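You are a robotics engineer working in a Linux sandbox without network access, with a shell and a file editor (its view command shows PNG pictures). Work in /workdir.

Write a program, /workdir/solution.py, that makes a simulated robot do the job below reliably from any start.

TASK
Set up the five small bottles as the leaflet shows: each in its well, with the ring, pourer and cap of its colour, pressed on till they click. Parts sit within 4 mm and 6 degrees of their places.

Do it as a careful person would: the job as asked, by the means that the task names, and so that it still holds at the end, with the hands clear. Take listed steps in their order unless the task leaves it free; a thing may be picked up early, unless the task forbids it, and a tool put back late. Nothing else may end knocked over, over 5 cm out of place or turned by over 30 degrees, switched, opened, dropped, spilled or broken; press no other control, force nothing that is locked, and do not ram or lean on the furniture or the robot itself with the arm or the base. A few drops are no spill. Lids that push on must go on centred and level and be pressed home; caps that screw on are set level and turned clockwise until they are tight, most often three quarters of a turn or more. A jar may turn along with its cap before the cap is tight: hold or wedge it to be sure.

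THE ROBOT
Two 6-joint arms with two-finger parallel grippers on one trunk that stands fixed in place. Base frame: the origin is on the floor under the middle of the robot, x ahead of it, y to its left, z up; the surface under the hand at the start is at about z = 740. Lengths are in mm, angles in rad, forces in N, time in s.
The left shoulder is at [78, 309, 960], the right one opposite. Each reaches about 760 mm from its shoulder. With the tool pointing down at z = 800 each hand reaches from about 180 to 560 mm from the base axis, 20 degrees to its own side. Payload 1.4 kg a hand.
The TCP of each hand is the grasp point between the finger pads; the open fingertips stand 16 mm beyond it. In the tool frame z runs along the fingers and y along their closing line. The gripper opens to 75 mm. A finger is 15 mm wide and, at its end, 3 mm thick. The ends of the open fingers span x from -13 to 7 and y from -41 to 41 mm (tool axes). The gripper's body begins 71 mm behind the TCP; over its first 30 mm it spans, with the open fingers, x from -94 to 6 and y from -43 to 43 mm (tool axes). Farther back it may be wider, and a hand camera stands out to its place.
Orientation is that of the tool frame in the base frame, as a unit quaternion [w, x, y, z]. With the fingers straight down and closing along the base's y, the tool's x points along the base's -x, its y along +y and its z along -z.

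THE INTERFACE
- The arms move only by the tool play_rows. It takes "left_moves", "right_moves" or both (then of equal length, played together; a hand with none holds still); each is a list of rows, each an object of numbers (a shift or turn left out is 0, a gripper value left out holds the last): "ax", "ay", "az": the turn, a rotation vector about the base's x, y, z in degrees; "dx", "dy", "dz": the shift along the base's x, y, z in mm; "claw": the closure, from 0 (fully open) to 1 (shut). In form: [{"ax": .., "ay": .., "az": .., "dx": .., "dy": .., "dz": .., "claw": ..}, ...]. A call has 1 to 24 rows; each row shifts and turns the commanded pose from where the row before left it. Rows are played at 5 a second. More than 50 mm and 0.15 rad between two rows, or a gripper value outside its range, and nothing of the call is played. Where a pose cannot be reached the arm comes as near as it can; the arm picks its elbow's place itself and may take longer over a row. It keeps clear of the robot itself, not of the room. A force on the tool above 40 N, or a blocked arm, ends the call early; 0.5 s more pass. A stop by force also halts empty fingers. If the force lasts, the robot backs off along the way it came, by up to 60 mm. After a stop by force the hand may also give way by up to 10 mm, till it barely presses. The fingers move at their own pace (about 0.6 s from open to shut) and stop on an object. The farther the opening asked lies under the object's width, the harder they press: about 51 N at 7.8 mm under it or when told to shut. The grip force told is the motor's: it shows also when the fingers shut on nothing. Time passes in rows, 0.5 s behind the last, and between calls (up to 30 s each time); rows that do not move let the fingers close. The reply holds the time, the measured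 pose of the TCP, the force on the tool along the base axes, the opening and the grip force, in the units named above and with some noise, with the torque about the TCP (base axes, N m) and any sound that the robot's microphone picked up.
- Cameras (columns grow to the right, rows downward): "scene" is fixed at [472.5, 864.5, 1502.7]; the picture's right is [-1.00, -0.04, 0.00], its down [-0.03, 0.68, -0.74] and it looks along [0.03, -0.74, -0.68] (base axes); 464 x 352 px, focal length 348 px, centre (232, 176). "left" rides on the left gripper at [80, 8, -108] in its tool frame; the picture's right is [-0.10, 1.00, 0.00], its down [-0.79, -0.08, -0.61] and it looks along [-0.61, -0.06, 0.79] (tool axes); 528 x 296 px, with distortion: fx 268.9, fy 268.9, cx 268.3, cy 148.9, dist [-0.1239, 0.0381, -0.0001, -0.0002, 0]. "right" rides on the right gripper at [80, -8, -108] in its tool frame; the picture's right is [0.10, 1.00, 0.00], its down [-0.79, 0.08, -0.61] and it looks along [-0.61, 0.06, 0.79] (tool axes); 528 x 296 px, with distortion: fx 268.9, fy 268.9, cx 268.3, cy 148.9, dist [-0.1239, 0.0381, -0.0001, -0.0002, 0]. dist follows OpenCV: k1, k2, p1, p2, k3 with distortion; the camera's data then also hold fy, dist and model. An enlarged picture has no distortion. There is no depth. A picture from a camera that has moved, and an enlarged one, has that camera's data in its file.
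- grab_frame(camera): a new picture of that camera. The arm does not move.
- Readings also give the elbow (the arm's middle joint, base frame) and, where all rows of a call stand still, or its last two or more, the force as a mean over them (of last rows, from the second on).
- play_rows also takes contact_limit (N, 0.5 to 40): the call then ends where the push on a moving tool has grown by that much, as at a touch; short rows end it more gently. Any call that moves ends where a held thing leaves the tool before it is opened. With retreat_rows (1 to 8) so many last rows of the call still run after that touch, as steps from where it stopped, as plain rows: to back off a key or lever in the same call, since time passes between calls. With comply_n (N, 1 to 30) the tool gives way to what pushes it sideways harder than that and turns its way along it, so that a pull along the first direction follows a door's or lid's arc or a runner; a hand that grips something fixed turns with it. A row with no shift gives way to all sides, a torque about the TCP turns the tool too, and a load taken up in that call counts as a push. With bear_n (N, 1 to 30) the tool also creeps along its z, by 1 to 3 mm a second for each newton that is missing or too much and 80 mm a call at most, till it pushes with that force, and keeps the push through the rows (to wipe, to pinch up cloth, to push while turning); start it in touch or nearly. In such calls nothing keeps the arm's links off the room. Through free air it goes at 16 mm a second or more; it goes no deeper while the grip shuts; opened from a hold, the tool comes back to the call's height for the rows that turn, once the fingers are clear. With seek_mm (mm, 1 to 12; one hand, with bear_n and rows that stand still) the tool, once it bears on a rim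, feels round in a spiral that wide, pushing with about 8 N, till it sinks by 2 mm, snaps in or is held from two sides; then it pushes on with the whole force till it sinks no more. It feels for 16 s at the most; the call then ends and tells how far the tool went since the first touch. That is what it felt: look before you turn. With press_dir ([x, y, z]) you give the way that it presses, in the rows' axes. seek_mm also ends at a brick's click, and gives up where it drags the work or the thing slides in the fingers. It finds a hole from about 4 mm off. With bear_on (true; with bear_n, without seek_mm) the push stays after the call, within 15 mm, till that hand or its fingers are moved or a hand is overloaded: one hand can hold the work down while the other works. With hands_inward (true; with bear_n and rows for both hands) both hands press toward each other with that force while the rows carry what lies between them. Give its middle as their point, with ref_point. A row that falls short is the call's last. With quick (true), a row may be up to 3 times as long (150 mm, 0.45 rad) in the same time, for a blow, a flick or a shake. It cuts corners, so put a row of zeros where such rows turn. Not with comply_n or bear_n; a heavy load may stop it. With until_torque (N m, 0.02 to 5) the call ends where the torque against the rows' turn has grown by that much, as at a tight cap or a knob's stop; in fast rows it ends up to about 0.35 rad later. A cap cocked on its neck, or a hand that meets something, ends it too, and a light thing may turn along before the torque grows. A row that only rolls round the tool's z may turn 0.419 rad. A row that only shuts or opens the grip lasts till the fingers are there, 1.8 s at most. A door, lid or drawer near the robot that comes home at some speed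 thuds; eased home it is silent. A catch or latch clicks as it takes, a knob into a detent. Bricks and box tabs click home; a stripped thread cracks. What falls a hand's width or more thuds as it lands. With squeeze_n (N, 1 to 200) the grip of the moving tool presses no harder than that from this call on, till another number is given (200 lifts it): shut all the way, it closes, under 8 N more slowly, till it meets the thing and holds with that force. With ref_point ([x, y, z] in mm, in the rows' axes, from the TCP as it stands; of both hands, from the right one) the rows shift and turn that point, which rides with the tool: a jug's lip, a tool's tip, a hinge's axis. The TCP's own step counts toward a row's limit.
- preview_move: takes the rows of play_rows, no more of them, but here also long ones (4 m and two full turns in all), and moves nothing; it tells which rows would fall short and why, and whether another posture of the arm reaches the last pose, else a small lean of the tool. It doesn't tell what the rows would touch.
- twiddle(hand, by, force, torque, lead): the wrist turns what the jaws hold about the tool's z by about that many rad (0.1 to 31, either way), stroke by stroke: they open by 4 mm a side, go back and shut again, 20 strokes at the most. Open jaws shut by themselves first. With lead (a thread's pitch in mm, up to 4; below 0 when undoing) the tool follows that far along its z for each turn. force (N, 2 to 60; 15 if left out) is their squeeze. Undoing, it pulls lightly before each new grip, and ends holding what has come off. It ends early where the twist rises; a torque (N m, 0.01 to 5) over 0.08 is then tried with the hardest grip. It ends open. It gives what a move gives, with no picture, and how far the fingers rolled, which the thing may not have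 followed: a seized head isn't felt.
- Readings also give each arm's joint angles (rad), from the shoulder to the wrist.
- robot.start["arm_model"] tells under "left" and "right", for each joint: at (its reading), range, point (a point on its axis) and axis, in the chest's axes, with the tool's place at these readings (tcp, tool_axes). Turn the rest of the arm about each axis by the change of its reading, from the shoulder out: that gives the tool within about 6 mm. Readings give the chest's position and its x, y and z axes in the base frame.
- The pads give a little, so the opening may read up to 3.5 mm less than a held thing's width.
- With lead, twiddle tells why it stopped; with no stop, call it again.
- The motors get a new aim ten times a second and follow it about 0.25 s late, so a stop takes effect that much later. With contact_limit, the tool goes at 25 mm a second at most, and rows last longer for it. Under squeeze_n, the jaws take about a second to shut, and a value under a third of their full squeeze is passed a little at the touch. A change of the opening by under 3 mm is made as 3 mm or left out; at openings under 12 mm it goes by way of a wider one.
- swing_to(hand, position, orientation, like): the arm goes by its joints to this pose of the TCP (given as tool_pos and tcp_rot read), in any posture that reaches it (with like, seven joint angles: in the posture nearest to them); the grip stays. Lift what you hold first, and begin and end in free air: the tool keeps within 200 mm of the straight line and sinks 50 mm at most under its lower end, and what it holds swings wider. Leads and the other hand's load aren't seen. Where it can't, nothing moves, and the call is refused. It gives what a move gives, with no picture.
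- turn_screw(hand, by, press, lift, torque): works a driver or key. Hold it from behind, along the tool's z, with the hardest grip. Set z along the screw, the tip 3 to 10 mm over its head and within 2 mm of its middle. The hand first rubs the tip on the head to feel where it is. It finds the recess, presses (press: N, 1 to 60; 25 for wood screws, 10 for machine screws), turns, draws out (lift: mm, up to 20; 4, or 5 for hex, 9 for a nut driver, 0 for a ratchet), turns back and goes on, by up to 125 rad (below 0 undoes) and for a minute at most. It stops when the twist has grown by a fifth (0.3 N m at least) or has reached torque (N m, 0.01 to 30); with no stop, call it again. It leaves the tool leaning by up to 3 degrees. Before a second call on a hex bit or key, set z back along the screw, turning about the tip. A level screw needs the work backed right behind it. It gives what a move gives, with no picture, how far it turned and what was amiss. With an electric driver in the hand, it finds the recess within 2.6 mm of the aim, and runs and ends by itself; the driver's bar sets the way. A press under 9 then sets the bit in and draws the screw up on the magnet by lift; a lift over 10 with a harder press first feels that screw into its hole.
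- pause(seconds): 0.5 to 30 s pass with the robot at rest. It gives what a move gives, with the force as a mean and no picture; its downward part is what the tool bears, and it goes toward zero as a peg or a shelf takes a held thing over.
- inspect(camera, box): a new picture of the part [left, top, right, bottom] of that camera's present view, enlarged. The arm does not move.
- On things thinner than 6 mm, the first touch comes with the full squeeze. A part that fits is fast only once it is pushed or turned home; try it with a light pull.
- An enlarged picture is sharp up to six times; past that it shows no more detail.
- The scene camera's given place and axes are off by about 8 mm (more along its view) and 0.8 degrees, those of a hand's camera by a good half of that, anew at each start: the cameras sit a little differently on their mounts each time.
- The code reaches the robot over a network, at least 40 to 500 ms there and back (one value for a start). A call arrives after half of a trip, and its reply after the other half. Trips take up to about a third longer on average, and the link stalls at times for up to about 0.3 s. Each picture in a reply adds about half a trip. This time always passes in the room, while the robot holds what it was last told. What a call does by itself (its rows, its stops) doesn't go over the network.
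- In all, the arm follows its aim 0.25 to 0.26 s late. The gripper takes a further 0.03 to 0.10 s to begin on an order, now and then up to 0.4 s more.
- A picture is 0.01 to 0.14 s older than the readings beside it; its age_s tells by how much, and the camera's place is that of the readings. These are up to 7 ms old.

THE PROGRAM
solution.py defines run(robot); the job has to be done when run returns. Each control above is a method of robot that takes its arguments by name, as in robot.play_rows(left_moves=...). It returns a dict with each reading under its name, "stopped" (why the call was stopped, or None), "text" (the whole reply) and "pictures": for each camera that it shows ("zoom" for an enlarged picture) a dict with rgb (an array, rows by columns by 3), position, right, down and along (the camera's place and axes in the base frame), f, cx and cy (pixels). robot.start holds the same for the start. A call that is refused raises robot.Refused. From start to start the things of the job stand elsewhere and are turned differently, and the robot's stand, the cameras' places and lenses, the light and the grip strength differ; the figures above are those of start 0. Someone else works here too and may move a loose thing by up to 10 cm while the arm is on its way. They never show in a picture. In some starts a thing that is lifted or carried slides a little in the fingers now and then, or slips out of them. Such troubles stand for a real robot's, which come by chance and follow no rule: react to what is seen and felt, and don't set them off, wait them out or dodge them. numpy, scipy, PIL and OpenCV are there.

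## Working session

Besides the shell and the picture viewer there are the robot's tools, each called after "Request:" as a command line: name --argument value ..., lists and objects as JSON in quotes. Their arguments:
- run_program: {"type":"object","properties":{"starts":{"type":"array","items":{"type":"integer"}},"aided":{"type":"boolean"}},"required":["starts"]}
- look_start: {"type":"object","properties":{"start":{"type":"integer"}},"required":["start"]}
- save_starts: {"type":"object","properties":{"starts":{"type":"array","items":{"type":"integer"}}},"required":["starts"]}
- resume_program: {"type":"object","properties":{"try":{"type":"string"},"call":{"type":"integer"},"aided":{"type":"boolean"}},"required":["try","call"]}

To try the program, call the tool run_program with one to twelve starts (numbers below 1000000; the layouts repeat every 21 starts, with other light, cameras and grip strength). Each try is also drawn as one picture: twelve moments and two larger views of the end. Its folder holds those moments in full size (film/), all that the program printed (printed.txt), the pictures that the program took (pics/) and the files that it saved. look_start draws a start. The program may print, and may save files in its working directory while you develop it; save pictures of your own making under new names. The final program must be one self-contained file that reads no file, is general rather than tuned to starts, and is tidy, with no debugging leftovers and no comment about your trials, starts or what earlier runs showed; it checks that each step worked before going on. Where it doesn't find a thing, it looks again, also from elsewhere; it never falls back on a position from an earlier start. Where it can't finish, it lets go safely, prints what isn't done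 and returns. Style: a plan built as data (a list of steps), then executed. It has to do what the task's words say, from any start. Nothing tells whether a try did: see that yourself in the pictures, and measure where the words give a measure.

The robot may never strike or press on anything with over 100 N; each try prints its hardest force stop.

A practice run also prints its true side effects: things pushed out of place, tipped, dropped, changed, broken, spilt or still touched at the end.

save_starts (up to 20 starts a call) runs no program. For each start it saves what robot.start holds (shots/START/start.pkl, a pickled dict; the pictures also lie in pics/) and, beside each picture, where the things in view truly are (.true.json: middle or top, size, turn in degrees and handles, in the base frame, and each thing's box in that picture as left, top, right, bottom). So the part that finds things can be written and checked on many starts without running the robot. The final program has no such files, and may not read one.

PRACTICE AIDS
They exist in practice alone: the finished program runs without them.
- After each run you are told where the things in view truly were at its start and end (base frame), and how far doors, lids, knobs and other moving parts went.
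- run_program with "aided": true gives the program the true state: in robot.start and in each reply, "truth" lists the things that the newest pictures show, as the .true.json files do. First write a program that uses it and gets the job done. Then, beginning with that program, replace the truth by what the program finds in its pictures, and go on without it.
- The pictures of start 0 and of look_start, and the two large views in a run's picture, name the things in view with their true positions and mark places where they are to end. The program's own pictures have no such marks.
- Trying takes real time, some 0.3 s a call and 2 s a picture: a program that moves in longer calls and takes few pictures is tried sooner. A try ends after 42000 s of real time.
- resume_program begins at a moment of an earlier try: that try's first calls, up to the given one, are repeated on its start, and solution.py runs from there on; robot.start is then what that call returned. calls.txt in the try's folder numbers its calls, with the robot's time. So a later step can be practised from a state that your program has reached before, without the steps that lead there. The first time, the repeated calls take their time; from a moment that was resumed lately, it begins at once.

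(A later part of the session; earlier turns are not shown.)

```bash
cd /workdir && cat src/e_planning.py
```

```text
# ---------------------------------------------------------------- room to move


def finger_balls():
    balls = []
    for z, count in ((14.3, 3), (9, 3), (2, 3), (-7, 3), (-18, 4), (-31, 4), (-46, 5), (-63, 6)):
        radius, heel = np.interp(z, (-71, 16), (8, 1.7)), np.interp(z, (-71, 0, 16), (-94, -13, -2))
        balls += [(x, radius, z, radius) for x in np.linspace(heel + radius, 7 - radius, count)]
    return np.array(balls)


# The hand as balls (x, y, z, radius) in the tool's frame.
FINGER = finger_balls()
PALM = np.array([(x, y, -86, 15) for x in (-79, -56, -32, -9) for y in (-28, 0, 28)]
                + [(x, y, -76, 5) for x in (-89, -44, 1) for y in (-38, 38)]
                + [(-44, 0, -125, 34), (-44, 0, -166, 38), (25, 0, -115, 14), (55, 0, -120, 14)])
MARGIN = 22.0


def hand_balls(arm, gap):
    finger = FINGER + (0, gap / 2, 0, 0)
    return np.vstack([finger, finger * (1, -1, 1, 1), PALM, (92, 9 * arm.side, -124, 22)])


def part_balls(fit):
    across = triad(fit.axis, (0.31, 0.53, 0.79))
    circle = np.outer(np.cos(FAN[::9]), across[:, 1]) + np.outer(np.sin(FAN[::9]), across[:, 2])
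    points = np.vstack([fit.origin + height * fit.axis + (radius - 1) * circle for low, high, radius in SHAPES[fit.kind].solid
                        for height in np.linspace(low + 1, high - 1, 2 + int((high - low) / 25))])
    return np.c_[points, np.ones(len(points))]


def climb(q, top):
    """Postures that raise the wrist straight up to a height above the shoulder, drawing in where it must."""
    out, high = wrist_place(q)
    limit, steps = max(500, np.hypot(out, high) - 0.1), [q]
    for height in np.linspace(high, top, 2 + int((top - high) / 40))[1:]:
        shoulder, elbow = shoulder_and_elbow(min(out, np.sqrt(limit ** 2 - height ** 2)), height)
        pitch = np.clip(q[1:4].sum() - shoulder - elbow, JOINT_MIN[3], max(JOINT_MAX[3] - 0.04, q[3]))
        steps.append(np.r_[q[0], shoulder, elbow, pitch, q[4:]])
    return steps


class Space:
    """The furniture as boxes and the parts as cylinders."""

    def __init__(self, scene, things):
        self.boxes = [(inverse(frame), np.array(low, float), np.array(high, float)) for frame, low, high in (
            (scene.rack, (-190, -67, -26), (190, 37, 0)), (scene.rack, (-210, -30, -26), (210, 0, -20)),
            (scene.block, (-120, -24, -28), (120, 24, 0)), (np.eye(4), (-80, -440, 805), (174, 440, 880)),
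            (scene.leaflet @ pose(rot_x(-25 * DEG), 0), (-220, -5, -50), (220, 150, 305)))]
        columns = [(arm_foot(side), UP, -40, 90, 50) for side in SIDES.values()]
        solids = columns + [(fit.origin, fit.axis, *solid) for fit in things for solid in SHAPES[fit.kind].solid]
        origins, self.axes, low, high, self.radii = map(np.array, zip(*solids))
        self.centres, self.halves = origins + self.axes * (low + high)[:, None] / 2, (high - low) / 2

    def distance(self, points):
        """From each point to the nearest thing but the table, as far as it matters."""
        reach = (self.halves + self.radii + 80)[:, None]
        near = np.all((self.centres > points.min(0) - reach) & (self.centres < points.max(0) + reach), axis=1)
        offsets = points[:, None] - self.centres[near]
        along = np.einsum('pck,ck->pc', offsets, self.axes[near])
        out = np.sqrt(np.maximum(np.einsum('pck,pck->pc', offsets, offsets) - along ** 2, 0)) - self.radii[near]
        along = np.abs(along) - self.halves[near]
        result = (np.hypot(np.maximum(out, 0), np.maximum(along, 0)) + np.minimum(np.maximum(out, along), 0)).min(1, initial=200)
        for frame, low, high in self.boxes:
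            local = apply(frame, points)
            beyond = np.maximum(low - local, local - high)
            result = np.minimum(result, np.linalg.norm(np.maximum(beyond, 0), axis=1) + np.minimum(beyond.max(1), 0))
        return result

    def room(self, arm, postures, gap, held=None):
        """How far the arm, its hand and what that holds are from everything, at each posture."""
        balls = hand_balls(arm, gap) if held is None else np.vstack([hand_balls(arm, gap), part_balls(held)])
        radii = np.r_[balls[:, 3], 42, 38, 38, 38, 39, 34]
        allowance = np.where(radii < 2, 6.0, 0.0)       # Fingertips have to come close to the table.
        points = []
        for q in postures:
            _, (_, _, elbow, wrist, knuckle, _), axes = chain(arm.side, q + arm.build.numbers[Build.ZEROS])
            motor = knuckle + 65 * arm.side * axes[4]
            links = np.vstack([np.linspace(wrist, elbow, 5)[:4], motor, 0.6 * motor + 0.4 * wrist])
            points.append(np.vstack([apply(arm.tool_at(q), balls[:, :3]), apply(arm.build.base, links)]))
        points = np.array(points)
        distances = self.distance(points.reshape(-1, 3)).reshape(len(points), -1)
        return (np.minimum(distances, points[..., 2] - TABLE + allowance) - radii).min(1)

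    def route(self, arm, goal):
        """Postures that take the arm to a goal: directly, or else over the things, no higher than needed."""
        found, base = [], max(wrist_place(arm.q)[1], wrist_place(goal)[1])
        for top in [None] + [top for top in base + np.array([0, 25, 50, 80, 115, 155, 200, 250]) if top < 460]:
            corners = [arm.q, goal] if top is None else climb(arm.q, top) + climb(goal, top)[::-1]
            path = np.vstack([corners[0]] + [np.linspace(a, b, 2 + int(np.abs(b - a).max() / 0.035))[1:]
                                             for a, b in zip(corners, corners[1:])])
            steps = np.r_[0, np.linalg.norm(np.diff([chain(arm.side, q)[0][:3, 3] for q in path], axis=0), axis=1)]
            gone, room = np.cumsum(steps), self.room(arm, path, arm.gap, arm.held)
            wanted = np.minimum(MARGIN, np.minimum(room[0] + 0.25 * gone, room[-1] + 0.25 * (gone[-1] - gone))) - 1
            if room.min() > min(room[0], room[-1], 3) - 1:
                found.append((np.maximum(wanted - room, 0) ** 2 @ steps + 0.5 * gone[-1], len(found), path[1:]))
                if np.all(room >= wanted):
                    break
        if not found:
            raise Trouble(f'the {arm.name} arm has no free way')
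        return min(found)[2]


# ---------------------------------------------------------------- ways to hold a part

@dataclass(frozen=True)
class Grip:
    kind: str
    slant: float        # degrees from the part's axis to the hand; 0 is from above, under 0 is back to front
    height: float       # where on that axis the pads bear
    width: float
    cost: float = 0.0
    fits: bool = False  # whether the part can be put in its place like this
    depth: float = 7.0  # how far beyond the TCP the axis passes
    endwise: int = 0    # 1 or -1 if the pads bear on its ends instead

    @property
    def held(self):
        axis = np.array([0.0, self.endwise, 0] if self.endwise else [-np.sin(self.slant * DEG), 0, -np.cos(self.slant * DEG)])
        return Fit(self.kind, self.depth * UP - self.height * axis, axis)


def off_flange(slant):
    """How far from a pourer's flange the pads have to bear so that the fingers stay clear of it."""
    return 2.3 + 7 * abs(np.sin(slant * DEG)) + 10 * abs(np.cos(slant * DEG))


GRIPS = ([Grip('bottle', slant, 144, 24, abs(slant - 50) / 30, True, 4) for slant in (30, 40, 50, 60, 70, 80)]
         + [Grip('bottle', slant, 68, 50, 3, depth=2) for slant in (57, 90, 120, -90, -120)]
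         + [Grip('ring', slant, 12.5, 37.4, abs(slant - 35) / 40, slant >= 20) for slant in (-35, -20, 0, 10, 20, 30, 40, 48)]
         + [Grip('ring', slant, 12, 37.4, 3, True) for slant in (62, 80)]
         + [Grip('pourer', slant, 4 + off_flange(slant), 21.6, cost, slant < 100, depth) for slant, cost, depth in (
             (25, 1, 9), (40, 1, 8), (74, 0.4, 8), (81, 0, 7), (90, 0.4, 7), (98, 1, 8), (108, 0.5, 8), (128, 1.5, 10.5))]
         + [Grip('pourer', slant, -1.5 - off_flange(slant), 16.4, cost, depth=8) for slant, cost in (
             (-60, 1), (-80, 0.6), (-108, 0.5), (-130, 0.6), (135, 2), (152, 2.5))]
         + [Grip('pourer', slant, 25, 9.5, 3, depth=12) for slant in (108, 128)]
         + [Grip('cap', slant, 19, 16.8, cost, 0 < slant < 100, depth) for slant, cost, depth in (
             (25, 1, 7), (40, 1, 7), (62, 0.4, 10), (72, 0, 10), (82, 0.2, 10), (92, 0.8, 10), (112, 0.4, 11), (130, 1, 12),
             (137, 2, 13), (-45, 2, 13), (-55, 1, 12), (-72, 0.4, 11), (-92, 0.3, 10), (-116, 0.4, 10))]
         + [Grip('cap', 0, 15.5, 31, cost, False, depth, way) for cost, depth in ((0.8, 11), (2.5, 14)) for way in (1, -1)])


@dataclass(frozen=True)
class Seat:
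    """How a part goes into its place. Heights are those of its origin."""
    height: float       # when it is home
    mouth: float        # when it first meets the well or the bottle
    guide: str          # the part below, by which it is lined up
    stand_off: tuple    # how far back and how far down the hand has to be to see that guide
    lean: float = 0.0   # towards the arm, so that one edge goes in first
    offset: float = 0.0 # outwards, at the first touch
    width: float = 0.0  # where it is gripped to be pressed home, if it has to be
    clear: float = 0.0  # how high above its origin the fingertips then end


SEATS = {'bottle': Seat(WELL_FLOOR, RACK_TOP, None, (0, 0), -9 * DEG, -2.5),
         'ring': Seat(871.5, 899.5, 'bottle', (70, 0), 8 * DEG, -1.5),
         'pourer': Seat(899.5, 919.5, 'ring', (48, 18), width=21.6, clear=7),
         'cap': Seat(916.5, 940.5, 'pourer', (40, 14), width=16.8, clear=12)}
WEIGHTS = {'bottle': 3.5}
RELAY_COST, DRAG_COST = 4.0, 18.0
DODGES = {'ring': 2.5, 'cap': 4.5}      # how far off its middle a part may be taken to keep clear of something
APPROACH = 32.0


def tool_for(held, origin, axis, side):
    """The tool pose that puts a held part at this origin and axis, with the fingers closing along side."""
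    turn = triad(axis, side) @ triad(held.axis, (0, 1, 0)).T
    return pose(turn, origin - turn @ held.origin)


def strain(q):
    """How awkward a posture is: stretched, twisted, or near the end of a joint's range."""
    slack = np.minimum(q - JOINT_MIN, JOINT_MAX - q).min()
    return (max(norm(wrist_place(q)) - 480, 0) / 20) ** 2 + (q[4] - np.pi / 2) ** 2 + 0.15 * q[5] ** 2 + max(0.15 - slack, 0) * 8


def squeeze(room, wanted=8.0):
    return np.inf if room < -0.5 else (max(wanted - room, 0) / 4) ** 2


@dataclass
class Hold:
    """A hand at a part, for taking it or for leaving it."""
    cost: float
    arm: Arm = None
    tool: np.ndarray = None
    gap: float = None
    held: Fit = None            # the part in the tool's frame
    grip: Grip = None
    end: np.ndarray = None      # where the tool goes, and along which heading, if it drags the part
    course: int = None

    def __bool__(self):
        return bool(np.isfinite(self.cost))


def cheapest(holds):
    return min(holds, key=lambda hold: hold.cost, default=Hold(np.inf))


def tools_at(arm, held, fit, pivot, loose):
    """Yields (cost, tool) for the ways to hold a part as given. If loose, a lying part may
    also be met a little askew, about the pivot's height; closing the fingers puts it right."""
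    if abs(fit.axis[2]) > 0.75:
        azimuth = heading(fit.origin - arm_foot(arm.side))
        for turn in np.arange(-135, 136, 15) * DEG:
            yield 0.0, tool_for(held, fit.origin, fit.axis, level(azimuth + turn + np.pi / 2))
        return
    point = fit.origin + pivot * fit.axis
    if abs(held.axis[1]) > 0.7:
        for skew, tilt in itertools.product((0, 9, -9, 18, -18) if loose else (0,), (-20, 0, 15, 28, 38, 44, 49)):
            turn = tool_axes(heading(fit.axis) + skew * DEG - np.sign(held.axis[1]) * np.pi / 2, tilt * DEG)
            yield 2.5 * (skew / 18) ** 2, pose(turn, point - turn @ (held.origin + pivot * held.axis))
        return
    skews = (0, 18, -18, 34, -34) if loose and fit.kind != 'bottle' else (0,)
    depth = (held.origin + pivot * held.axis)[2]
    for skew, lean, sign in itertools.product(skews, (0, 10, -10) + (20, -20, 30, -30) * loose, (1, -1)):
        axis = rot_z(skew * DEG) @ fit.axis
        tool = tool_for(held, point - pivot * axis, axis, rot(axis * lean * DEG) @ np.cross(UP, axis) * sign)
        if tool[2, 2] < -0.5 and (not lean or depth + abs(lean) / 5 < 14.5):
            yield 2.5 * (skew / 18) ** 2 + abs(lean) / 6, backed(tool, abs(lean) / 5)


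def before(arm, tool):
    """From where a hand comes to a part: along its fingers or, if that stretches the arm, by the shoulder alone."""
    q = arm.solve(tool, 0.0)
    return arm.tool_at(arm.lowered(q, -APPROACH)) if q is not None and stretched(q) else backed(tool, APPROACH)


def best_hold(space, arm, held, fit, width, pivot, loose=False, near=None, limit=np.inf):
    """The best way for a hand to come to a part, or to leave it, with its fingers open."""
    best, dodge = Hold(np.inf), DODGES.get(fit.kind, 0) * loose
    options = [(cost + 0.8 * bool(shift), shift, tool) for cost, tool in tools_at(arm, held, fit, pivot, loose)
               for shift in sorted({0, dodge, -dodge}) if near is None or angle(tool[:3, 1], near[:3, 1]) < 1]
    for cost, shift, tool in sorted(options, key=lambda option: option[0]):
        if cost >= min(best.cost, limit):
            break
        tool = shifted(tool, shift * unit(np.cross(tool[:3, 1], UP)))
        q = arm.solve(tool)
        if q is None or cost + strain(q) >= min(best.cost, limit):
            continue
        postures = [q] + [arm.solve(between(tool, before(arm, tool), share), 0.01) for share in (0.4, 1)]
        sitting = replace(held, origin=apply(inverse(tool), fit.origin + pivot * fit.axis) - pivot * held.axis)
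        plays = [(44, 0)] * (stretched(q) and width < 30 and fit.kind == 'bottle') + [(18, 0), (11, 0.3), (6.5, 1)]
        for play, narrow in plays if all(p is not None for p in postures) else ():
            room = space.room(arm, postures, width + play).min()
            best = cheapest([best, Hold(cost + strain(q) + narrow + squeeze(room, 6), arm, tool, width + play, sitting)])
            if room > 6 or room < -1 - play / 3:
                break
    return best


def leaning(arm, tool, origin, lean):
    """A tool pose turned about a point so that what is upright leans towards the arm."""
    turn = rot(np.cross(level(heading(apply(tool, (-44, 0, -166.3)) - arm_foot(arm.side))), UP) * lean)
    return pose(turn, origin - turn @ origin) @ tool


class Planner:
    """Chooses hands, grips and resting places for one part, among the other things."""

    def __init__(self, scene, key, early=False):
        self.scene, self.key, self.seat = scene, key, SEATS[key[0]]
        self.space = scene.space(key)
        self.later = scene.outlook(key) if early else self.space
        self.place = scene.place(key)
        self.grips = [grip for grip in GRIPS if grip.kind == key[0]]
        self.seatings = {}

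    def hover(self, arm, tool, origin, height):
        """The tool's pose before the part goes in, from its pose with the part at home at origin."""
        outward = level(heading(origin - arm_foot(arm.side)))
        lift = self.seat.mouth - self.seat.height + height
        return shifted(leaning(arm, tool, origin, self.seat.lean), lift * UP + self.seat.offset * outward)

    def standing_off(self, hover, outward):
        back, down = self.seat.stand_off
        return shifted(hover, -back * outward - down * UP)

    def seating(self, arm, held, width):
        """The best way for a hand that holds the part like this to put it in its place."""
        origin, holds = self.place.origin, []
        azimuth = heading(origin - arm_foot(arm.side))
        for turn in np.array([0, 12, -12, 24, -24, 36, -36]) * DEG:
            tool = tool_for(held, origin, UP, level(azimuth + turn + np.pi / 2))
            hover = self.hover(arm, tool, origin, 12)
            postures = [arm.solve(frame, 0.04) for frame in (
                tool, backed(tool, APPROACH), hover, self.standing_off(hover, level(azimuth)))]
            if all(q is not None for q in postures):
                cost = max(map(strain, postures)) + 2 * turn ** 2
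                if cost < cheapest(holds).cost:
                    room = self.later.room(arm, postures, width + 14).min()
                    eye = apply(arm.tool_at(postures[3]), arm.camera_in_tool[:3, 3])
                    view = self.later.distance(np.linspace(eye, origin + 55 * unit(eye - origin), 8)).min()
                    cost += squeeze(room, 10) + max(18 - view, 0) / 8 * bool(self.seat.guide)
                    holds.append(Hold(cost, arm, tool, width + 14))
        return cheapest(holds)

    def grasp(self, arm, grip, fit, space=None, **options):
        hold = best_hold(space or self.space, arm, grip.held, fit, grip.width, grip.height, **options)
        return replace(hold, cost=hold.cost + grip.cost + self.scene.failures[self.key, arm, grip] ** 2, grip=grip)

    def direct(self, fit, space=None):
        """The best grasp from which the part can go straight to its place."""
        best = Hold(np.inf)
        for arm, grip in itertools.product(self.scene.arms, sorted(self.grips, key=lambda grip: grip.cost)):
            if grip.fits and grip.cost < best.cost:
                if (arm, grip) not in self.seatings:
                    self.seatings[arm, grip] = self.seating(arm, grip.held, grip.width).cost
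                extra = self.seatings[arm, grip]
                if extra + grip.cost < best.cost:
                    hold = self.grasp(arm, grip, fit, space, limit=best.cost - extra - grip.cost)
                    best = cheapest([best, replace(hold, cost=hold.cost + extra)])
        return best

    def grasps(self, fit, space=None):
        """All grasps of the part, best first."""
        holds = [self.grasp(arm, grip, fit, space, loose=True) for arm in self.scene.arms for grip in self.grips]
        return sorted(filter(None, holds), key=lambda hold: hold.cost)

    @cached_property
    def stages(self):
        """Free places on the table, each with the part resting there and what fitting it from there costs."""
        kind, (xs, ys, edge) = self.key[0], self.scene.table.T
        spots = np.c_[xs, ys, np.full(len(xs), TABLE + 10)]
        free = np.minimum(self.space.distance(spots), self.later.distance(spots))
        need = {'bottle': 25, 'ring': 19, 'pourer': 35, 'cap': 16}[kind]
        costs = (np.maximum(need + 35 - free, 0) / 16) ** 2 + (np.maximum(need + 65 - edge, 0) / 22) ** 2
        costs[(free < need + 8) | (edge < need + 20)] = np.inf
        reach = np.array([np.linalg.norm(spots[:, :2] - arm_foot(arm.side)[:2], axis=1) for arm in self.scene.arms])
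        order = costs + ((reach.max(0) - 400).clip(0) / 110) ** 2 + ((reach.min(0) - 380) / 110) ** 2
        chosen = []
        for index in np.argsort(order):
            if len(chosen) < 9 and np.isfinite(order[index]) and all(norm(spots[index] - spots[k]) > 55 for k in chosen):
                chosen.append(index)
        lift, rise = SHAPES[kind].rests[0]
        stages = []
        for index in chosen:
            azimuth = heading(spots[index] - arm_foot(1))
            for turn in [0] if rise == 90 else np.array([0, 35, -35, 70, -70, 105]) * DEG:
                fit = Fit(kind, spots[index], level(azimuth + turn), rest=(TABLE + lift, rise * DEG)).rested(spots[index])
                stages.append([costs[index], fit, None])
        return stages

    def staging(self, arm, held, width):
        """The best place for a hand to leave the part so that it can be fitted from there: (hold, resting part)."""
        best, resting = Hold(np.inf), None
        for stage in self.stages:
            cost, fit, onward = stage
            if cost >= best.cost:
                continue
            if fit.kind == 'pourer' and 0 < -held.axis[0] < -1.3 * held.axis[2]:
                lift, rise = SHAPES['pourer'].rests[1]
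                fit = replace(fit, rest=(TABLE + lift, rise * DEG)).rested(fit.middle)
            hold = best_hold(self.space, arm, held, fit, width, SHAPES[fit.kind].middle, limit=best.cost - cost)
            if hold.cost + cost < best.cost:
                if onward is None:
                    onward = stage[2] = min(self.direct(stage[1], self.later).cost, 3 * RELAY_COST)
                if hold.cost + cost + onward < best.cost:
                    best, resting = replace(hold, cost=hold.cost + cost + onward), fit
        return best, resting

    def anyhow(self, arm, held, width):
        """Like staging(), for a part that is held too oddly to be laid down as it would rest."""
        ways, balls = [(Hold(np.inf), None)], np.vstack([part_balls(held), hand_balls(arm, width)])
        for (cost, fit, _), tilt in itertools.product(self.stages, range(-20, 61, 10)):
            turn = tool_axes(heading(fit.middle - arm_foot(arm.side)), tilt * DEG)
            height = TABLE + 1 - (balls[:, :3] @ turn[2] - balls[:, 3]).min()
            tool = pose(turn, np.r_[(fit.middle - turn @ held.middle)[:2], height])
            q = arm.solve(tool)
            if q is not None and arm.solve(backed(tool, APPROACH)) is not None:
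                cost += apply(tool, held.middle)[2] - TABLE + squeeze(self.space.room(arm, [q], width + 18)[0], 6)
                ways.append((Hold(cost, arm, tool, width + 18), fit))
        return min(ways, key=lambda way: way[0].cost)

    def relay(self, fit, limit=np.inf):
        """The best grasp for moving the part to a better place first."""
        best = Hold(np.inf)
        for hold in self.grasps(fit)[:6]:
            if hold.cost < min(best.cost, limit):
                onward = self.staging(hold.arm, hold.grip.held, hold.grip.width)[0].cost
                best = cheapest([best, replace(hold, cost=hold.cost + onward)])
        return best

    def dragging(self, fit, space=None):
        """The best way to draw a part to a better place with the fingertips, set into it or behind it."""
        space, best, options = space or self.space, Hold(np.inf), []
        tip, balls = np.array([2.5, 0, 16]), part_balls(fit)[:, :3]
        hollow = fit.kind == 'ring' and abs(fit.axis[2]) > 0.9
        gap = 8.0 * hollow      # Shutting the fingers afterwards frees them, should they wedge.
        if fit.kind == 'bottle' and abs(fit.axis[2]) > 0.9 or balls[:, 2].min() > TABLE + 4:
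            return best
        for arm, course, length in itertools.product(self.scene.arms, range(0, 360, 20), (45, 80, 120)):
            way, foot = level(course * DEG), arm_foot(arm.side)
            goal = fit.middle + length * way
            track = [space.distance(balls + share * length * way).min() for share in (0.15, 0.3, 0.5, 0.75, 1)]
            cost = squeeze(min(track) + 2, 10) / 2 + max(25 - track[-1], 0) / 8 + (max(norm((goal - foot)[:2]) - 600, 0) / 45) ** 2 \
                + 2 * self.scene.failures[self.key, arm, course] + squeeze(self.scene.inland(goal) - 35, 20)
            behind = 0 if hollow else ((fit.middle - balls) @ way).max() + 5
            options += [(cost + short / 3 + tilt / 30, arm, course, length * way, behind - short, tilt)
                        for short in (0, 5, 10) for tilt in (0, 15, 30, 38, 44, 49, 53, 57, 60, 63) if np.isfinite(cost)]
        for cost, arm, course, pull, behind, tilt in sorted(options, key=lambda option: option[0]):
            if cost >= best.cost:
                break
            point = np.r_[(fit.middle - behind * unit(pull))[:2], TABLE + 8]
            azimuth = heading(point - arm_foot(arm.side))
            for roll in np.array([90, -90] + [45, -45, 0] * (tilt < 45)) * DEG:
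                turn = tool_axes(azimuth, tilt * DEG, roll)
                start = pose(turn, point - turn @ tip)
                for steeper in () if arm.solve(start, 0.025) is None else (36, 26, 14, 0):
                    turn = tool_axes(azimuth, max(tilt - steeper, 0) * DEG, roll)
                    end = pose(turn, point + pull - turn @ tip)
                    postures = [arm.solve(frame, 0.02) for frame in (start, before(arm, start), between(start, end, 0.5), end)]
                    if all(q is not None for q in postures):
                        extra = squeeze(space.room(arm, postures, gap).min(), 6) + max(tilt - steeper, 0) / 15
                        best = cheapest([best, Hold(cost + extra, arm, start, gap, end=end, course=course)])
        return best

    def effort(self, fit, space):
        """What it costs to get the part away from where it lies."""
        cost = cheapest(self.grasps(fit, space)).cost
        return cost if np.isfinite(cost) else DRAG_COST + self.dragging(fit, space).cost

    def pressing(self, fit):
        """The best hold from above for pressing the part home, with the force that the wrist allows there."""
        holds = []
        for arm, slant, turn in itertools.product(self.scene.arms, range(14, 54, 2), np.array([0, 20, -20]) * DEG):
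            sine, cosine = np.sin(slant * DEG), np.cos(slant * DEG)
            grip = Grip(fit.kind, slant, self.seat.clear + 6 * cosine + 7 * sine, self.seat.width, depth=10)
            azimuth = heading(fit.origin - arm_foot(arm.side)) + turn
            tool = tool_for(grip.held, fit.origin, UP, level(azimuth + np.pi / 2))
            postures = [arm.solve(frame, 0.04) for frame in (tool, shifted(tool, 5 * UP - APPROACH * level(azimuth)))]
            if all(q is not None for q in postures):
                lever = np.abs(jacobian(arm.side, postures[0], (0, 0, grip.depth))[2, 3:]).max()
                cost = max(lever - 75, 0) / 15 + strain(postures[0]) + 0.7 * arm.parked \
                    + self.scene.failures[self.key, arm, 'press']
                if cost < cheapest(holds).cost:
                    room = self.space.room(arm, postures, grip.width + 16).min()
                    holds.append(Hold(cost + squeeze(room, 5), arm, tool, grip.width + 16, grip.held, grip))
        return cheapest(holds)

    def viewing(self, arm, fit, tool):
        """A posture near a tool pose from which the hand's camera has a free view of the part."""
        camera, found = arm.camera_in_tool[:3, 3], []
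        azimuth = heading(fit.origin - arm_foot(arm.side))
        far = 260 if fit.kind == 'bottle' else 205
        rim, shares = rim_points(fit)[::5], np.r_[0.03, 0.06, np.linspace(0.1, 0.9, 13)]
        turns = [rot(np.cross(UP, level(azimuth)) * pitch * DEG) @ tool[:3, :3] for pitch in (0, 18, -18, 36)]
        turns += [tool_axes(azimuth + yaw * DEG, tilt * DEG) for yaw in (0, 30, -30) for tilt in (-20, 0, 20, 40, 60)]
        options = [(norm(rotvec(turn @ tool[:3, :3].T)) * 2 + extra / 60 + (ray != 22) * 0.3, turn, extra, ray * DEG)
                   for turn in turns for extra in (0, 50, 110) for ray in (22, 17)]
        for cost, turn, extra, ray in sorted(options, key=lambda option: option[0]):
            if found and cost > min(found)[0]:
                break
            spot = camera * (1, 0, 1) + (far + extra) * np.array([-np.sin(ray), 0, np.cos(ray)])
            frame = pose(turn, fit.middle - turn @ spot)
            q = arm.solve(frame)
            room = -np.inf if q is None else min(self.space.room(arm, [q], FULL_GAP)[0],
                                                 Space(self.scene, [fit]).room(arm, [q], FULL_GAP)[0])
            if room > 8:
                eye = apply(frame, camera)
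                sight = self.space.distance((rim + shares[:, None, None] * (eye - rim)).reshape(-1, 3)).reshape(len(shares), -1)
                hidden = np.mean(np.any(sight < 12 * shares[:, None], axis=0))
                flat = max(turn[2] @ unit(spot - camera) + 0.4, 0) if fit.origin[2] < 800 else 0
                again = sum(angle(eye - fit.middle, missed) < 0.35 for missed in self.scene.missed[self.key])
                cost += 7 * hidden + 2 * again + 3 * flat + squeeze(room, 20) / 3 + 0.3 * strain(q) + 3 * stretched(q)
                found.append((cost, len(found), q))
        if not found:
            raise Trouble(f'the {arm.name} hand can get no view of it')
        return min(found)[2]
```

```bash
cd /workdir && cat src/f_skills.py
```

```text
# ---------------------------------------------------------------- handling the parts

# Where to try again, outwards and to the left, when a part has not gone in.
OFFSETS = ((0, 0), (0, 0), (2, 0), (-2, 0), (0, 2), (0, -2))
WRIST_TORQUE = 3300.0       # N mm


class Worker:
    def __init__(self, robot):
        self.robot = robot
        self.arms = [Arm(robot, name) for name in SIDES]
        self.scene = Scene(self.arms)
        self.carried = None     # (arm, key, grip)
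        self.clicked = set()

    # ---- getting about

    def travel(self, arm, goal):
        """Brings an arm to a posture, with the other one parked."""
        if goal is None:
            raise Trouble(f'the {arm.name} arm does not reach there')
        for other in self.arms:
            if other is not arm and not other.parked:
                other.follow(self.scene.space().route(other, PARK), 45)
        arm.follow(self.scene.space().route(arm, goal), 45 if arm.held is None else 25)

    def lift(self, arm, height):
        arm.follow(climb(arm.q, wrist_place(arm.q)[1] + height)[1:], 15)

    def face(self, planner, arm, fit, tool):
        self.travel(arm, planner.viewing(arm, fit, tool))
        arm.restart()
        arm.set_gap(FULL_GAP)

    # ---- finding

    def search(self, key):
        """Looks for a part from one place after another, beginning with those that show where it last was."""
        scene = self.scene

        def distance(view):
            camera = view[0].tool_at(view[1]) @ view[0].camera_in_tool
            ray = scene.lost[key].middle - camera[:3, 3] if key in scene.lost else UP
            return angle(ray, rot(-0.3 * camera[:3, 0]) @ camera[:3, 2]) + norm(ray) / 500

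        for change in np.array([(0, 0, 0, 0, 0, 0), (8, 14, -16, -8, 0, 0)]) * DEG if scene.failures[key, 'search'] < 3 else ():
            for arm, q in sorted(itertools.product(self.arms, SURVEY + change), key=distance):
                if scene.space().room(arm, [q], FULL_GAP)[0] > 12:
                    self.travel(arm, q)
                    arm.set_gap(FULL_GAP)
                    scene.add_missing(enlargements(Picture(arm), key[1:]))
                    if key in scene.things:
                        return
        scene.failures[key, 'search'] += 1
        raise Blocked('it is nowhere to be seen')

    def look(self, planner, arm, tool):
        """Measures a loose part from close by, once it has come to rest."""
        scene, key = self.scene, planner.key
        self.face(planner, arm, scene.things[key], tool)
        for tolerance in (4, 0.8, 0.8, 0.8, 0.8, 0.8):
            fit, last = scene.measure(arm, key), scene.things[key]
            if fit is None:
                scene.lose(key)
                scene.add_missing(enlargements(Picture(arm), key[1:]))
                raise Moved('it is not where it was')
            scene.note(key, fit)
            if norm(fit.middle - last.middle) < tolerance:
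                break
            self.robot.pause(seconds=0.7)
        scene.watch_bottles(arm)
        return fit

    def last_look(self, arm, key):
        """Makes sure that a part still lies before the fingers; where they hide it, that is doubted only once.

        Gives how far the hand has to aim beside it: along the closing line or, if stretched, in any direction."""
        scene, known = self.scene, self.scene.things[key]
        if not arm.lens.shows(arm.lens.pixels(arm.tool @ arm.camera_in_tool, known.middle), -20):
            return np.zeros(3)
        scale = 3 if stretched(arm.q) else 1
        fit = refind(close_up(arm, [known], 1 + scale / 2), key[1], known, scale * np.array([3, 3, 2]), 0.05, 0.02,
                     7 * scale, scene.beside(key))
        if fit and fit.convincing and norm(fit.middle - known.middle) < 8 * scale:
            drift, across = (fit.middle - known.middle) * (fit.misfit < 0.3), arm.tool[:3, 1]
            return drift if stretched(arm.q) and norm(drift) > 3.5 else across * (across @ drift)
        if not scene.failures[key, 'hidden']:
            scene.failures[key, 'hidden'] = 1
            raise Moved('it is not before the fingers')
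        return np.zeros(3)

    def check_held(self, picture=None, beside=(), slack=1.0):
        """Makes sure that the part is still in the fingers, and measures how it sits there."""
        arm, (_, colour), grip = self.carried
        if not self.holding():
            raise Trouble('it has slipped out of the fingers')
        guess = arm.held.moved(arm.tool)
        picture = picture or close_up(arm, [guess])
        fits = []
        for slide, loose in ((0, 1), (0, 4), (6, 1), (12, 2)):
            for turn in FAN[::12] if slide else FAN[:1]:
                start = arm.held.moved(shifted(arm.tool, slide * arm.tool[:3, :3] @ (np.cos(turn), 0, np.sin(turn))))
                fit = refind(picture, colour, start, 2.5, 0.01, 0.05 * slack * loose, 6 + loose, beside,
                             across=arm.tool[:3, 1], pivot=grip.height)
                if fit and fit.convincing:
                    fits.append((fit.merit * (1 - 0.018 * norm(fit.middle - guess.middle)), len(fits), fit))
            if fits and max(fits)[2].misfit < 0.3 and max(fits)[0] > 0.75 * arm.held.merit:
                break
        if fits:
            arm.held = max(fits)[2].moved(inverse(arm.tool))

    def holding(self):
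        arm, _, grip = self.carried
        return arm.gap > 0.55 * grip.width

    # ---- taking and leaving

    def approach(self, hold, key):
        """Brings a hand to just before a part and corrects the hold by a last look; gives the pose reached."""
        arm, start = hold.arm, before(hold.arm, hold.tool)
        arm.set_gap(hold.gap)
        self.travel(arm, arm.solve(start, 0.0))
        drift = self.last_look(arm, key)
        hold.tool, start = shifted(hold.tool, drift), shifted(start, drift)
        if norm(drift) > 3.5:
            arm.line(start, 10)
        return start

    def reach(self, arm, tool, start):
        """Takes the open fingers to a part from a pose before it."""
        for goal, speed, tolerance in ((between(tool, start, 0.35), 12, 1.5), (tool, 6, 1.3)):
            arm.line(goal, speed)
            arm.settle(goal, tolerance)

    def pick(self, planner, planned, loose):
        arm, key, grip = planned.arm, planner.key, planned.grip
        fit = self.look(planner, arm, planned.tool)
        hold = planner.grasp(arm, grip, fit, self.scene.space(key), loose=loose, near=planned.tool)
        if hold.cost > planned.cost + 2:
            self.scene.failures[key, arm, grip] += 0.5
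            raise Moved('it lies differently now')
        start = self.approach(hold, key)
        self.scene.failures[key, arm, grip] += 1
        self.reach(arm, hold.tool, start)
        arm.set_gap(0)
        if not (0.55 * grip.width < arm.gap < grip.width + 14 if loose else abs(arm.gap + 0.4 - grip.width) < 2.5):
            arm.set_gap(hold.gap)
            arm.line(start)
            raise Trouble('the fingers did not close on it as they should')
        arm.held = hold.held.moved(inverse(arm.tool) @ hold.tool)
        if not grip.endwise:
            arm.held = Fit(key[0], arm.held.origin * (1, 0, 1), unit(arm.held.axis * (1, 0, 1)))
        self.carried = arm, key, grip
        del self.scene.things[key]
        if not loose:
            self.check_held(beside=self.scene.beside(key), slack=0.2 if abs(fit.axis[2]) > 0.9 else 0.6)
        arm.weight = WEIGHTS.get(key[0], 0.0)
        self.lift(arm, 32)
        if not self.holding():
            raise Trouble('it has slipped out of the fingers')

    def release(self, gap, resting):
        arm, key, _ = self.carried
        arm.set_gap(gap)
        arm.held, arm.weight, self.carried = None, 0.0, None
        self.scene.note(key, resting)
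        arm.line(backed(arm.tool, APPROACH))

    def put_down(self, planner):
        """Leaves the carried part on the table where it can best be taken from."""
        arm, _, grip = self.carried
        neat = planner.staging(arm, arm.held, grip.width)
        hold, resting = neat if neat[0] else planner.anyhow(arm, arm.held, grip.width)
        if not hold:
            raise Trouble('there is no room to put it down')
        self.travel(arm, arm.solve(shifted(hold.tool, 25 * UP), 0.0))
        if neat[0] and not grip.endwise:
            arm.rest()
            self.check_held()
            hold.tool = tool_for(arm.held, resting.origin, resting.axis, hold.tool[:3, 1])
        arm.line(shifted(hold.tool, 7 * UP), 8)
        arm.line(hold.tool, 4)
        arm.weight = 0.0
        arm.line(shifted(hold.tool, -2 * UP), 4, planar=True)
        self.release(hold.gap, resting)

    def drag(self, planner):
        """Draws a part that no hand can take to a better place, bearing lightly on it or on the table."""
        key = planner.key
        hold = planner.dragging(self.scene.things[key])
        if hold:
            fit = self.look(planner, hold.arm, hold.tool)
            hold = planner.dragging(fit)
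        if not hold:
            raise Blocked('no hand can take it')
        arm, pull = hold.arm, (apply(hold.end, (0, 0, 16)) - apply(hold.tool, (0, 0, 16))) * (1, 1, 0)
        start = self.approach(hold, key)
        self.scene.failures[key, arm, hold.course] += 1
        near = between(hold.tool, start, 0.45)
        arm.line(near, 12)
        arm.settle(near, 1.5)
        arm.line(hold.tool, 6)
        path = [arm.solve(between(hold.tool, hold.end, share), 0.0) for share in np.linspace(0, 1, 7)]
        arm.follow([arm.lowered(q, 16 if stretched(q) else 9) for q in path if q is not None], 5)
        self.scene.note(key, fit.moved(pose(np.eye(3), 0.9 * pull)))
        arm.line(shifted(arm.tool, 2 * UP), 5)
        arm.set_gap(0)
        arm.line(before(arm, arm.tool), 10)
        self.lift(arm, 20)

    # ---- fitting

    def sight(self, planner, origin):
        """Measures the carried part and its guide in one picture; gives where the part has to go."""
        arm, (_, colour), _ = self.carried
        held, below = arm.held.moved(arm.tool), (planner.seat.guide, colour)
        if planner.seat.guide is None:
            self.check_held()
            return origin
        step = (planner.seat.height - SEATS[below[0]].height) * UP
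        guess = Fit(below[0], origin - step, UP)
        picture = close_up(arm, [held, guess], 1.2)
        fit = refind(picture, colour, guess, (3, 3, 1), 0.008, 0.008, 6, self.scene.beside(below) + [held])
        guide = fit if fit and fit.convincing else guess
        self.check_held(picture, self.scene.beside(below) + [guide])
        return guide.middle - SHAPES[guide.kind].middle * UP + step

    def line_up(self, planner, origin, offset):
        """Brings the carried part to just above its place; gives that place as it is seen from here."""
        arm, seat = self.carried[0], planner.seat
        outward, across = arm.outward, np.cross(UP, arm.outward)

        def above():
            aim = origin + offset[0] * outward + offset[1] * across
            touch = arm.solve(planner.hover(arm, tool_for(arm.held, aim, UP, arm.tool[:3, 1]), aim, 0), 0.0)
            if touch is None:
                raise Trouble('it is held too awkwardly')
            return arm.tool_at(arm.lowered(touch, -8 - 25 * abs(np.sin(seat.lean))))

        for _ in range(3):
            arm.rest()
            origin = self.sight(planner, origin)
            back = planner.standing_off(above(), outward)
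            if abs((apply(back, arm.held.origin) - apply(arm.tool, arm.held.origin)) @ across) < 4:
                break
            arm.line(back, 10)
        if seat.stand_off[1]:
            arm.line(shifted(back, seat.stand_off[1] * UP), 12, planar=True)
        arm.line(above(), 12, planar=True)
        entry = arm.held.origin + min(SHAPES[arm.held.kind].solid)[0] * arm.held.axis
        arm.align(above(), entry, 0.8)
        if seat.guide and not seat.lean:
            origin = self.sight(planner, origin)
            arm.align(above(), entry, 0.8)
        return origin + offset[0] * outward

    def lower_in(self, planner, origin):
        """Lowers the carried part into its place and lets it bear there; False if it stays high."""
        arm, seat = self.carried[0], planner.seat
        home = tool_for(arm.held, origin, UP, arm.tool[:3, 1])

        def height():
            return apply(arm.tool, arm.held.origin)[2] - origin[2] + seat.height

        arm.follow([arm.lowered(arm.q, height() - seat.mouth + 10)], 4)
        if seat.lean:
            arm.line(shifted(planner.hover(arm, home, origin, -14), -1.3 * seat.offset * arm.outward), 4, planar=True)
            if height() > seat.mouth - 7:
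                return False
            arm.line(shifted(home, 6 * UP), 8, planar=True)
        weight, arm.weight = arm.weight, 0.0
        arm.line(shifted(home, -3 * UP), 5, planar=True)
        if height() < seat.mouth - 7 and not weight:
            for force in (4, 8):
                arm.push(arm.q, -force * UP, arm.held.origin)
            arm.push(arm.q, 0 * UP)
        if height() < seat.height + 7:
            return True
        arm.weight = weight
        return False

    def put_in(self, planner):
        arm, key, grip = self.carried
        origin, seat = planner.place.origin, planner.seat
        hold = planner.seating(arm, arm.held, grip.width)
        if not hold:
            raise Trouble('it cannot be put in as it is held')
        start = planner.standing_off(planner.hover(arm, hold.tool, origin, 12), level(heading(origin - arm_foot(arm.side))))
        self.travel(arm, arm.solve(start, 0.0))
        arm.sounds = ''
        for offset in OFFSETS:
            if self.lower_in(planner, self.line_up(planner, origin, offset)):
                break
            print(f'{named(key)} did not go in; lining it up again')
            self.lift(arm, seat.mouth + 14 - apply(arm.tool, arm.held.origin)[2])
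            arm.line(shifted(start, seat.stand_off[1] * UP), 15)
            arm.line(start, 15)
        else:
            raise Trouble('it does not go in')
        if 'snap' in arm.sounds:
            self.clicked.add(key)
        self.scene.fitted.add(key)
        self.release(hold.gap, replace(planner.place, origin=np.r_[apply(arm.tool, arm.held.origin)[:2], seat.height]))
        return hold

    def inspect(self, planner, arm, tool):
        """Makes sure that a part stands upright in its place, and gives it as seen."""
        scene, key = self.scene, planner.key
        guess = scene.things[key]
        for turn in (0, 20, -20, 40, -40):
            self.face(planner, arm, guess, pose(rot_z(turn * DEG) @ tool[:3, :3], tool[:3, 3]))
            fit = refind(close_up(arm, [guess]), key[1], guess, (3, 3, 2), 0.03, 0.03, 7, scene.beside(key))
            if fit and fit.convincing and angle(fit.axis, UP) < 6 * DEG and norm(fit.origin - planner.place.origin) < 7:
                scene.things[key] = Fit(key[0], np.r_[fit.middle[:2], guess.origin[2]], UP)
                return fit
        scene.lose(key)
        self.clicked.discard(key)
        raise Trouble('it is not in its place')

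    def press(self, planner):
        """Takes a part that sits on its bottle from above and presses until it clicks."""
        key, scene = planner.key, self.scene
        hold = planner.pressing(scene.things[key])
        if not hold:
            raise Trouble('no hand can get above it')
        arm = hold.arm
        scene.failures[key, arm, 'press'] += 1
        seen = self.inspect(planner, arm, hold.tool)
        tool = shifted(hold.tool, np.r_[seen.middle[:2], planner.seat.height + 2] - apply(hold.tool, hold.grip.held.origin))
        start = shifted(tool, 3 * UP - APPROACH * level(heading(tool[:3, 2])))
        arm.set_gap(hold.gap)
        self.travel(arm, arm.solve(start, 0.0))
        self.reach(arm, tool, start)
        arm.sounds = ''
        arm.set_gap(0)
        try:
            if abs(arm.gap + 0.4 - hold.grip.width) > 2.5:
                raise Trouble('the fingers did not close on it as they should')
            point, way = (0, 0, hold.grip.depth), 0.03 * arm.outward - UP
            most = min(WRIST_TORQUE / np.abs(way @ jacobian(arm.side, arm.q, point)[:3, 3:]).max(), 35)
            for force in np.linspace(8, most, 8):
                arm.push(arm.q, force * way, point)
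                if 'snap' in arm.sounds:
                    self.clicked.add(key)
                    break
        finally:
            arm.push(arm.q, 0 * UP)
            arm.set_gap(hold.gap)
            arm.line(start)
        if key not in self.clicked:
            raise Trouble('it did not click')

    # ---- whole steps

    def shift(self, planner, relay):
        """Brings a part to a better place: with the given grasp or, if that is much worse, by dragging it."""
        if relay.cost > DRAG_COST and (not relay or relay.cost > DRAG_COST + planner.dragging(self.scene.things[planner.key]).cost):
            self.drag(planner)
            return False
        self.pick(planner, relay, True)
        self.put_down(planner)
        return True

    def fetch(self, key, relays):
        """Takes a part, and gives the planner if it is held for fitting; None if it was only moved."""
        scene = self.scene
        if key not in scene.things:
            self.search(key)
        planner, fit = Planner(scene, key), scene.things[key]
        direct, price = planner.direct(fit), RELAY_COST * (1 + relays)
        relay = planner.relay(fit, direct.cost - price) if direct.cost > price else Hold(np.inf)
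        if direct.cost < min(relay.cost, DRAG_COST) + price:
            self.pick(planner, direct, False)
            return planner
        self.shift(planner, relay)

    def fit(self, key):
        """Puts one part in its place and, if it clicks there, presses it home."""
        relays = 0
        while key not in self.scene.fitted:
            planner = self.fetch(key, relays)
            relays += 1
            if planner:
                hold = self.put_in(planner)
                if key in self.clicked or not planner.seat.width:
                    self.inspect(planner, hold.arm, hold.tool)
            elif relays > 3:
                raise Trouble('it comes to lie no better')
        if SEATS[key[0]].width and key not in self.clicked:
            self.press(Planner(self.scene, key))

    def finished(self, key):
        return key in self.scene.fitted and (key in self.clicked or not SEATS[key[0]].width)

    def withdraw(self):
        self.travel(self.arms[0], PARK)

    def in_the_way(self, key):
        """Whether a part lies in a well, or where the bottles will shut the hands out."""
        planner, fit = Planner(self.scene, key, early=True), self.scene.things[key]
        if planner.later.distance(fit.middle[None])[0] < 12 and fit.origin[2] > TABLE + 20:
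            return True
        return planner.effort(fit, planner.later) > planner.effort(fit, Space(self.scene, [])) + 3

    def move_aside(self, key):
        for _ in range(3):
            if key not in self.scene.things:
                self.search(key)
            planner = Planner(self.scene, key, early=True)
            if self.shift(planner, planner.relay(self.scene.things[key])):
                return

    def check(self, key):
        """Looks once more at a finished part, and fits it again if it has come off."""
        self.fit(key)
        arm = min(self.arms, key=lambda arm: norm(self.scene.place(key).origin - arm_foot(arm.side)) + 150 * arm.parked)
        azimuth = heading(self.scene.place(key).origin - arm_foot(arm.side))
        self.inspect(Planner(self.scene, key), arm, pose(tool_axes(azimuth, 35 * DEG), 0))

    def free(self):
        """Lifts an arm that was hindered out of whatever it touches."""
        for arm in self.arms:
            if arm.hindered:
                with suppress(Trouble):
                    if arm.held is None:
                        arm.set_gap(arm.gap + 10)
                    self.lift(arm, 45)
                arm.restart()

    def let_go(self):
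        """After a trouble: leaves what is still held on the table, and frees the hand."""
        for _ in range(3):
            with suppress(Trouble):
                if self.carried and not self.holding():
                    self.carried[0].weight = 0.0
                self.free()
                if self.carried and self.holding():
                    arm, key, _ = self.carried
                    arm.weight = WEIGHTS.get(key[0], 0.0)
                    self.lift(arm, 35)
                    self.put_down(Planner(self.scene, key))
                break
        if self.carried:
            arm, key, _ = self.carried
            self.scene.lose(key, Fit(key[0], np.r_[arm.tool[:2, 3], TABLE], UP))
            arm.held, arm.weight, self.carried = None, 0.0, None
            with suppress(Trouble):
                arm.set_gap(arm.gap + 20)
```

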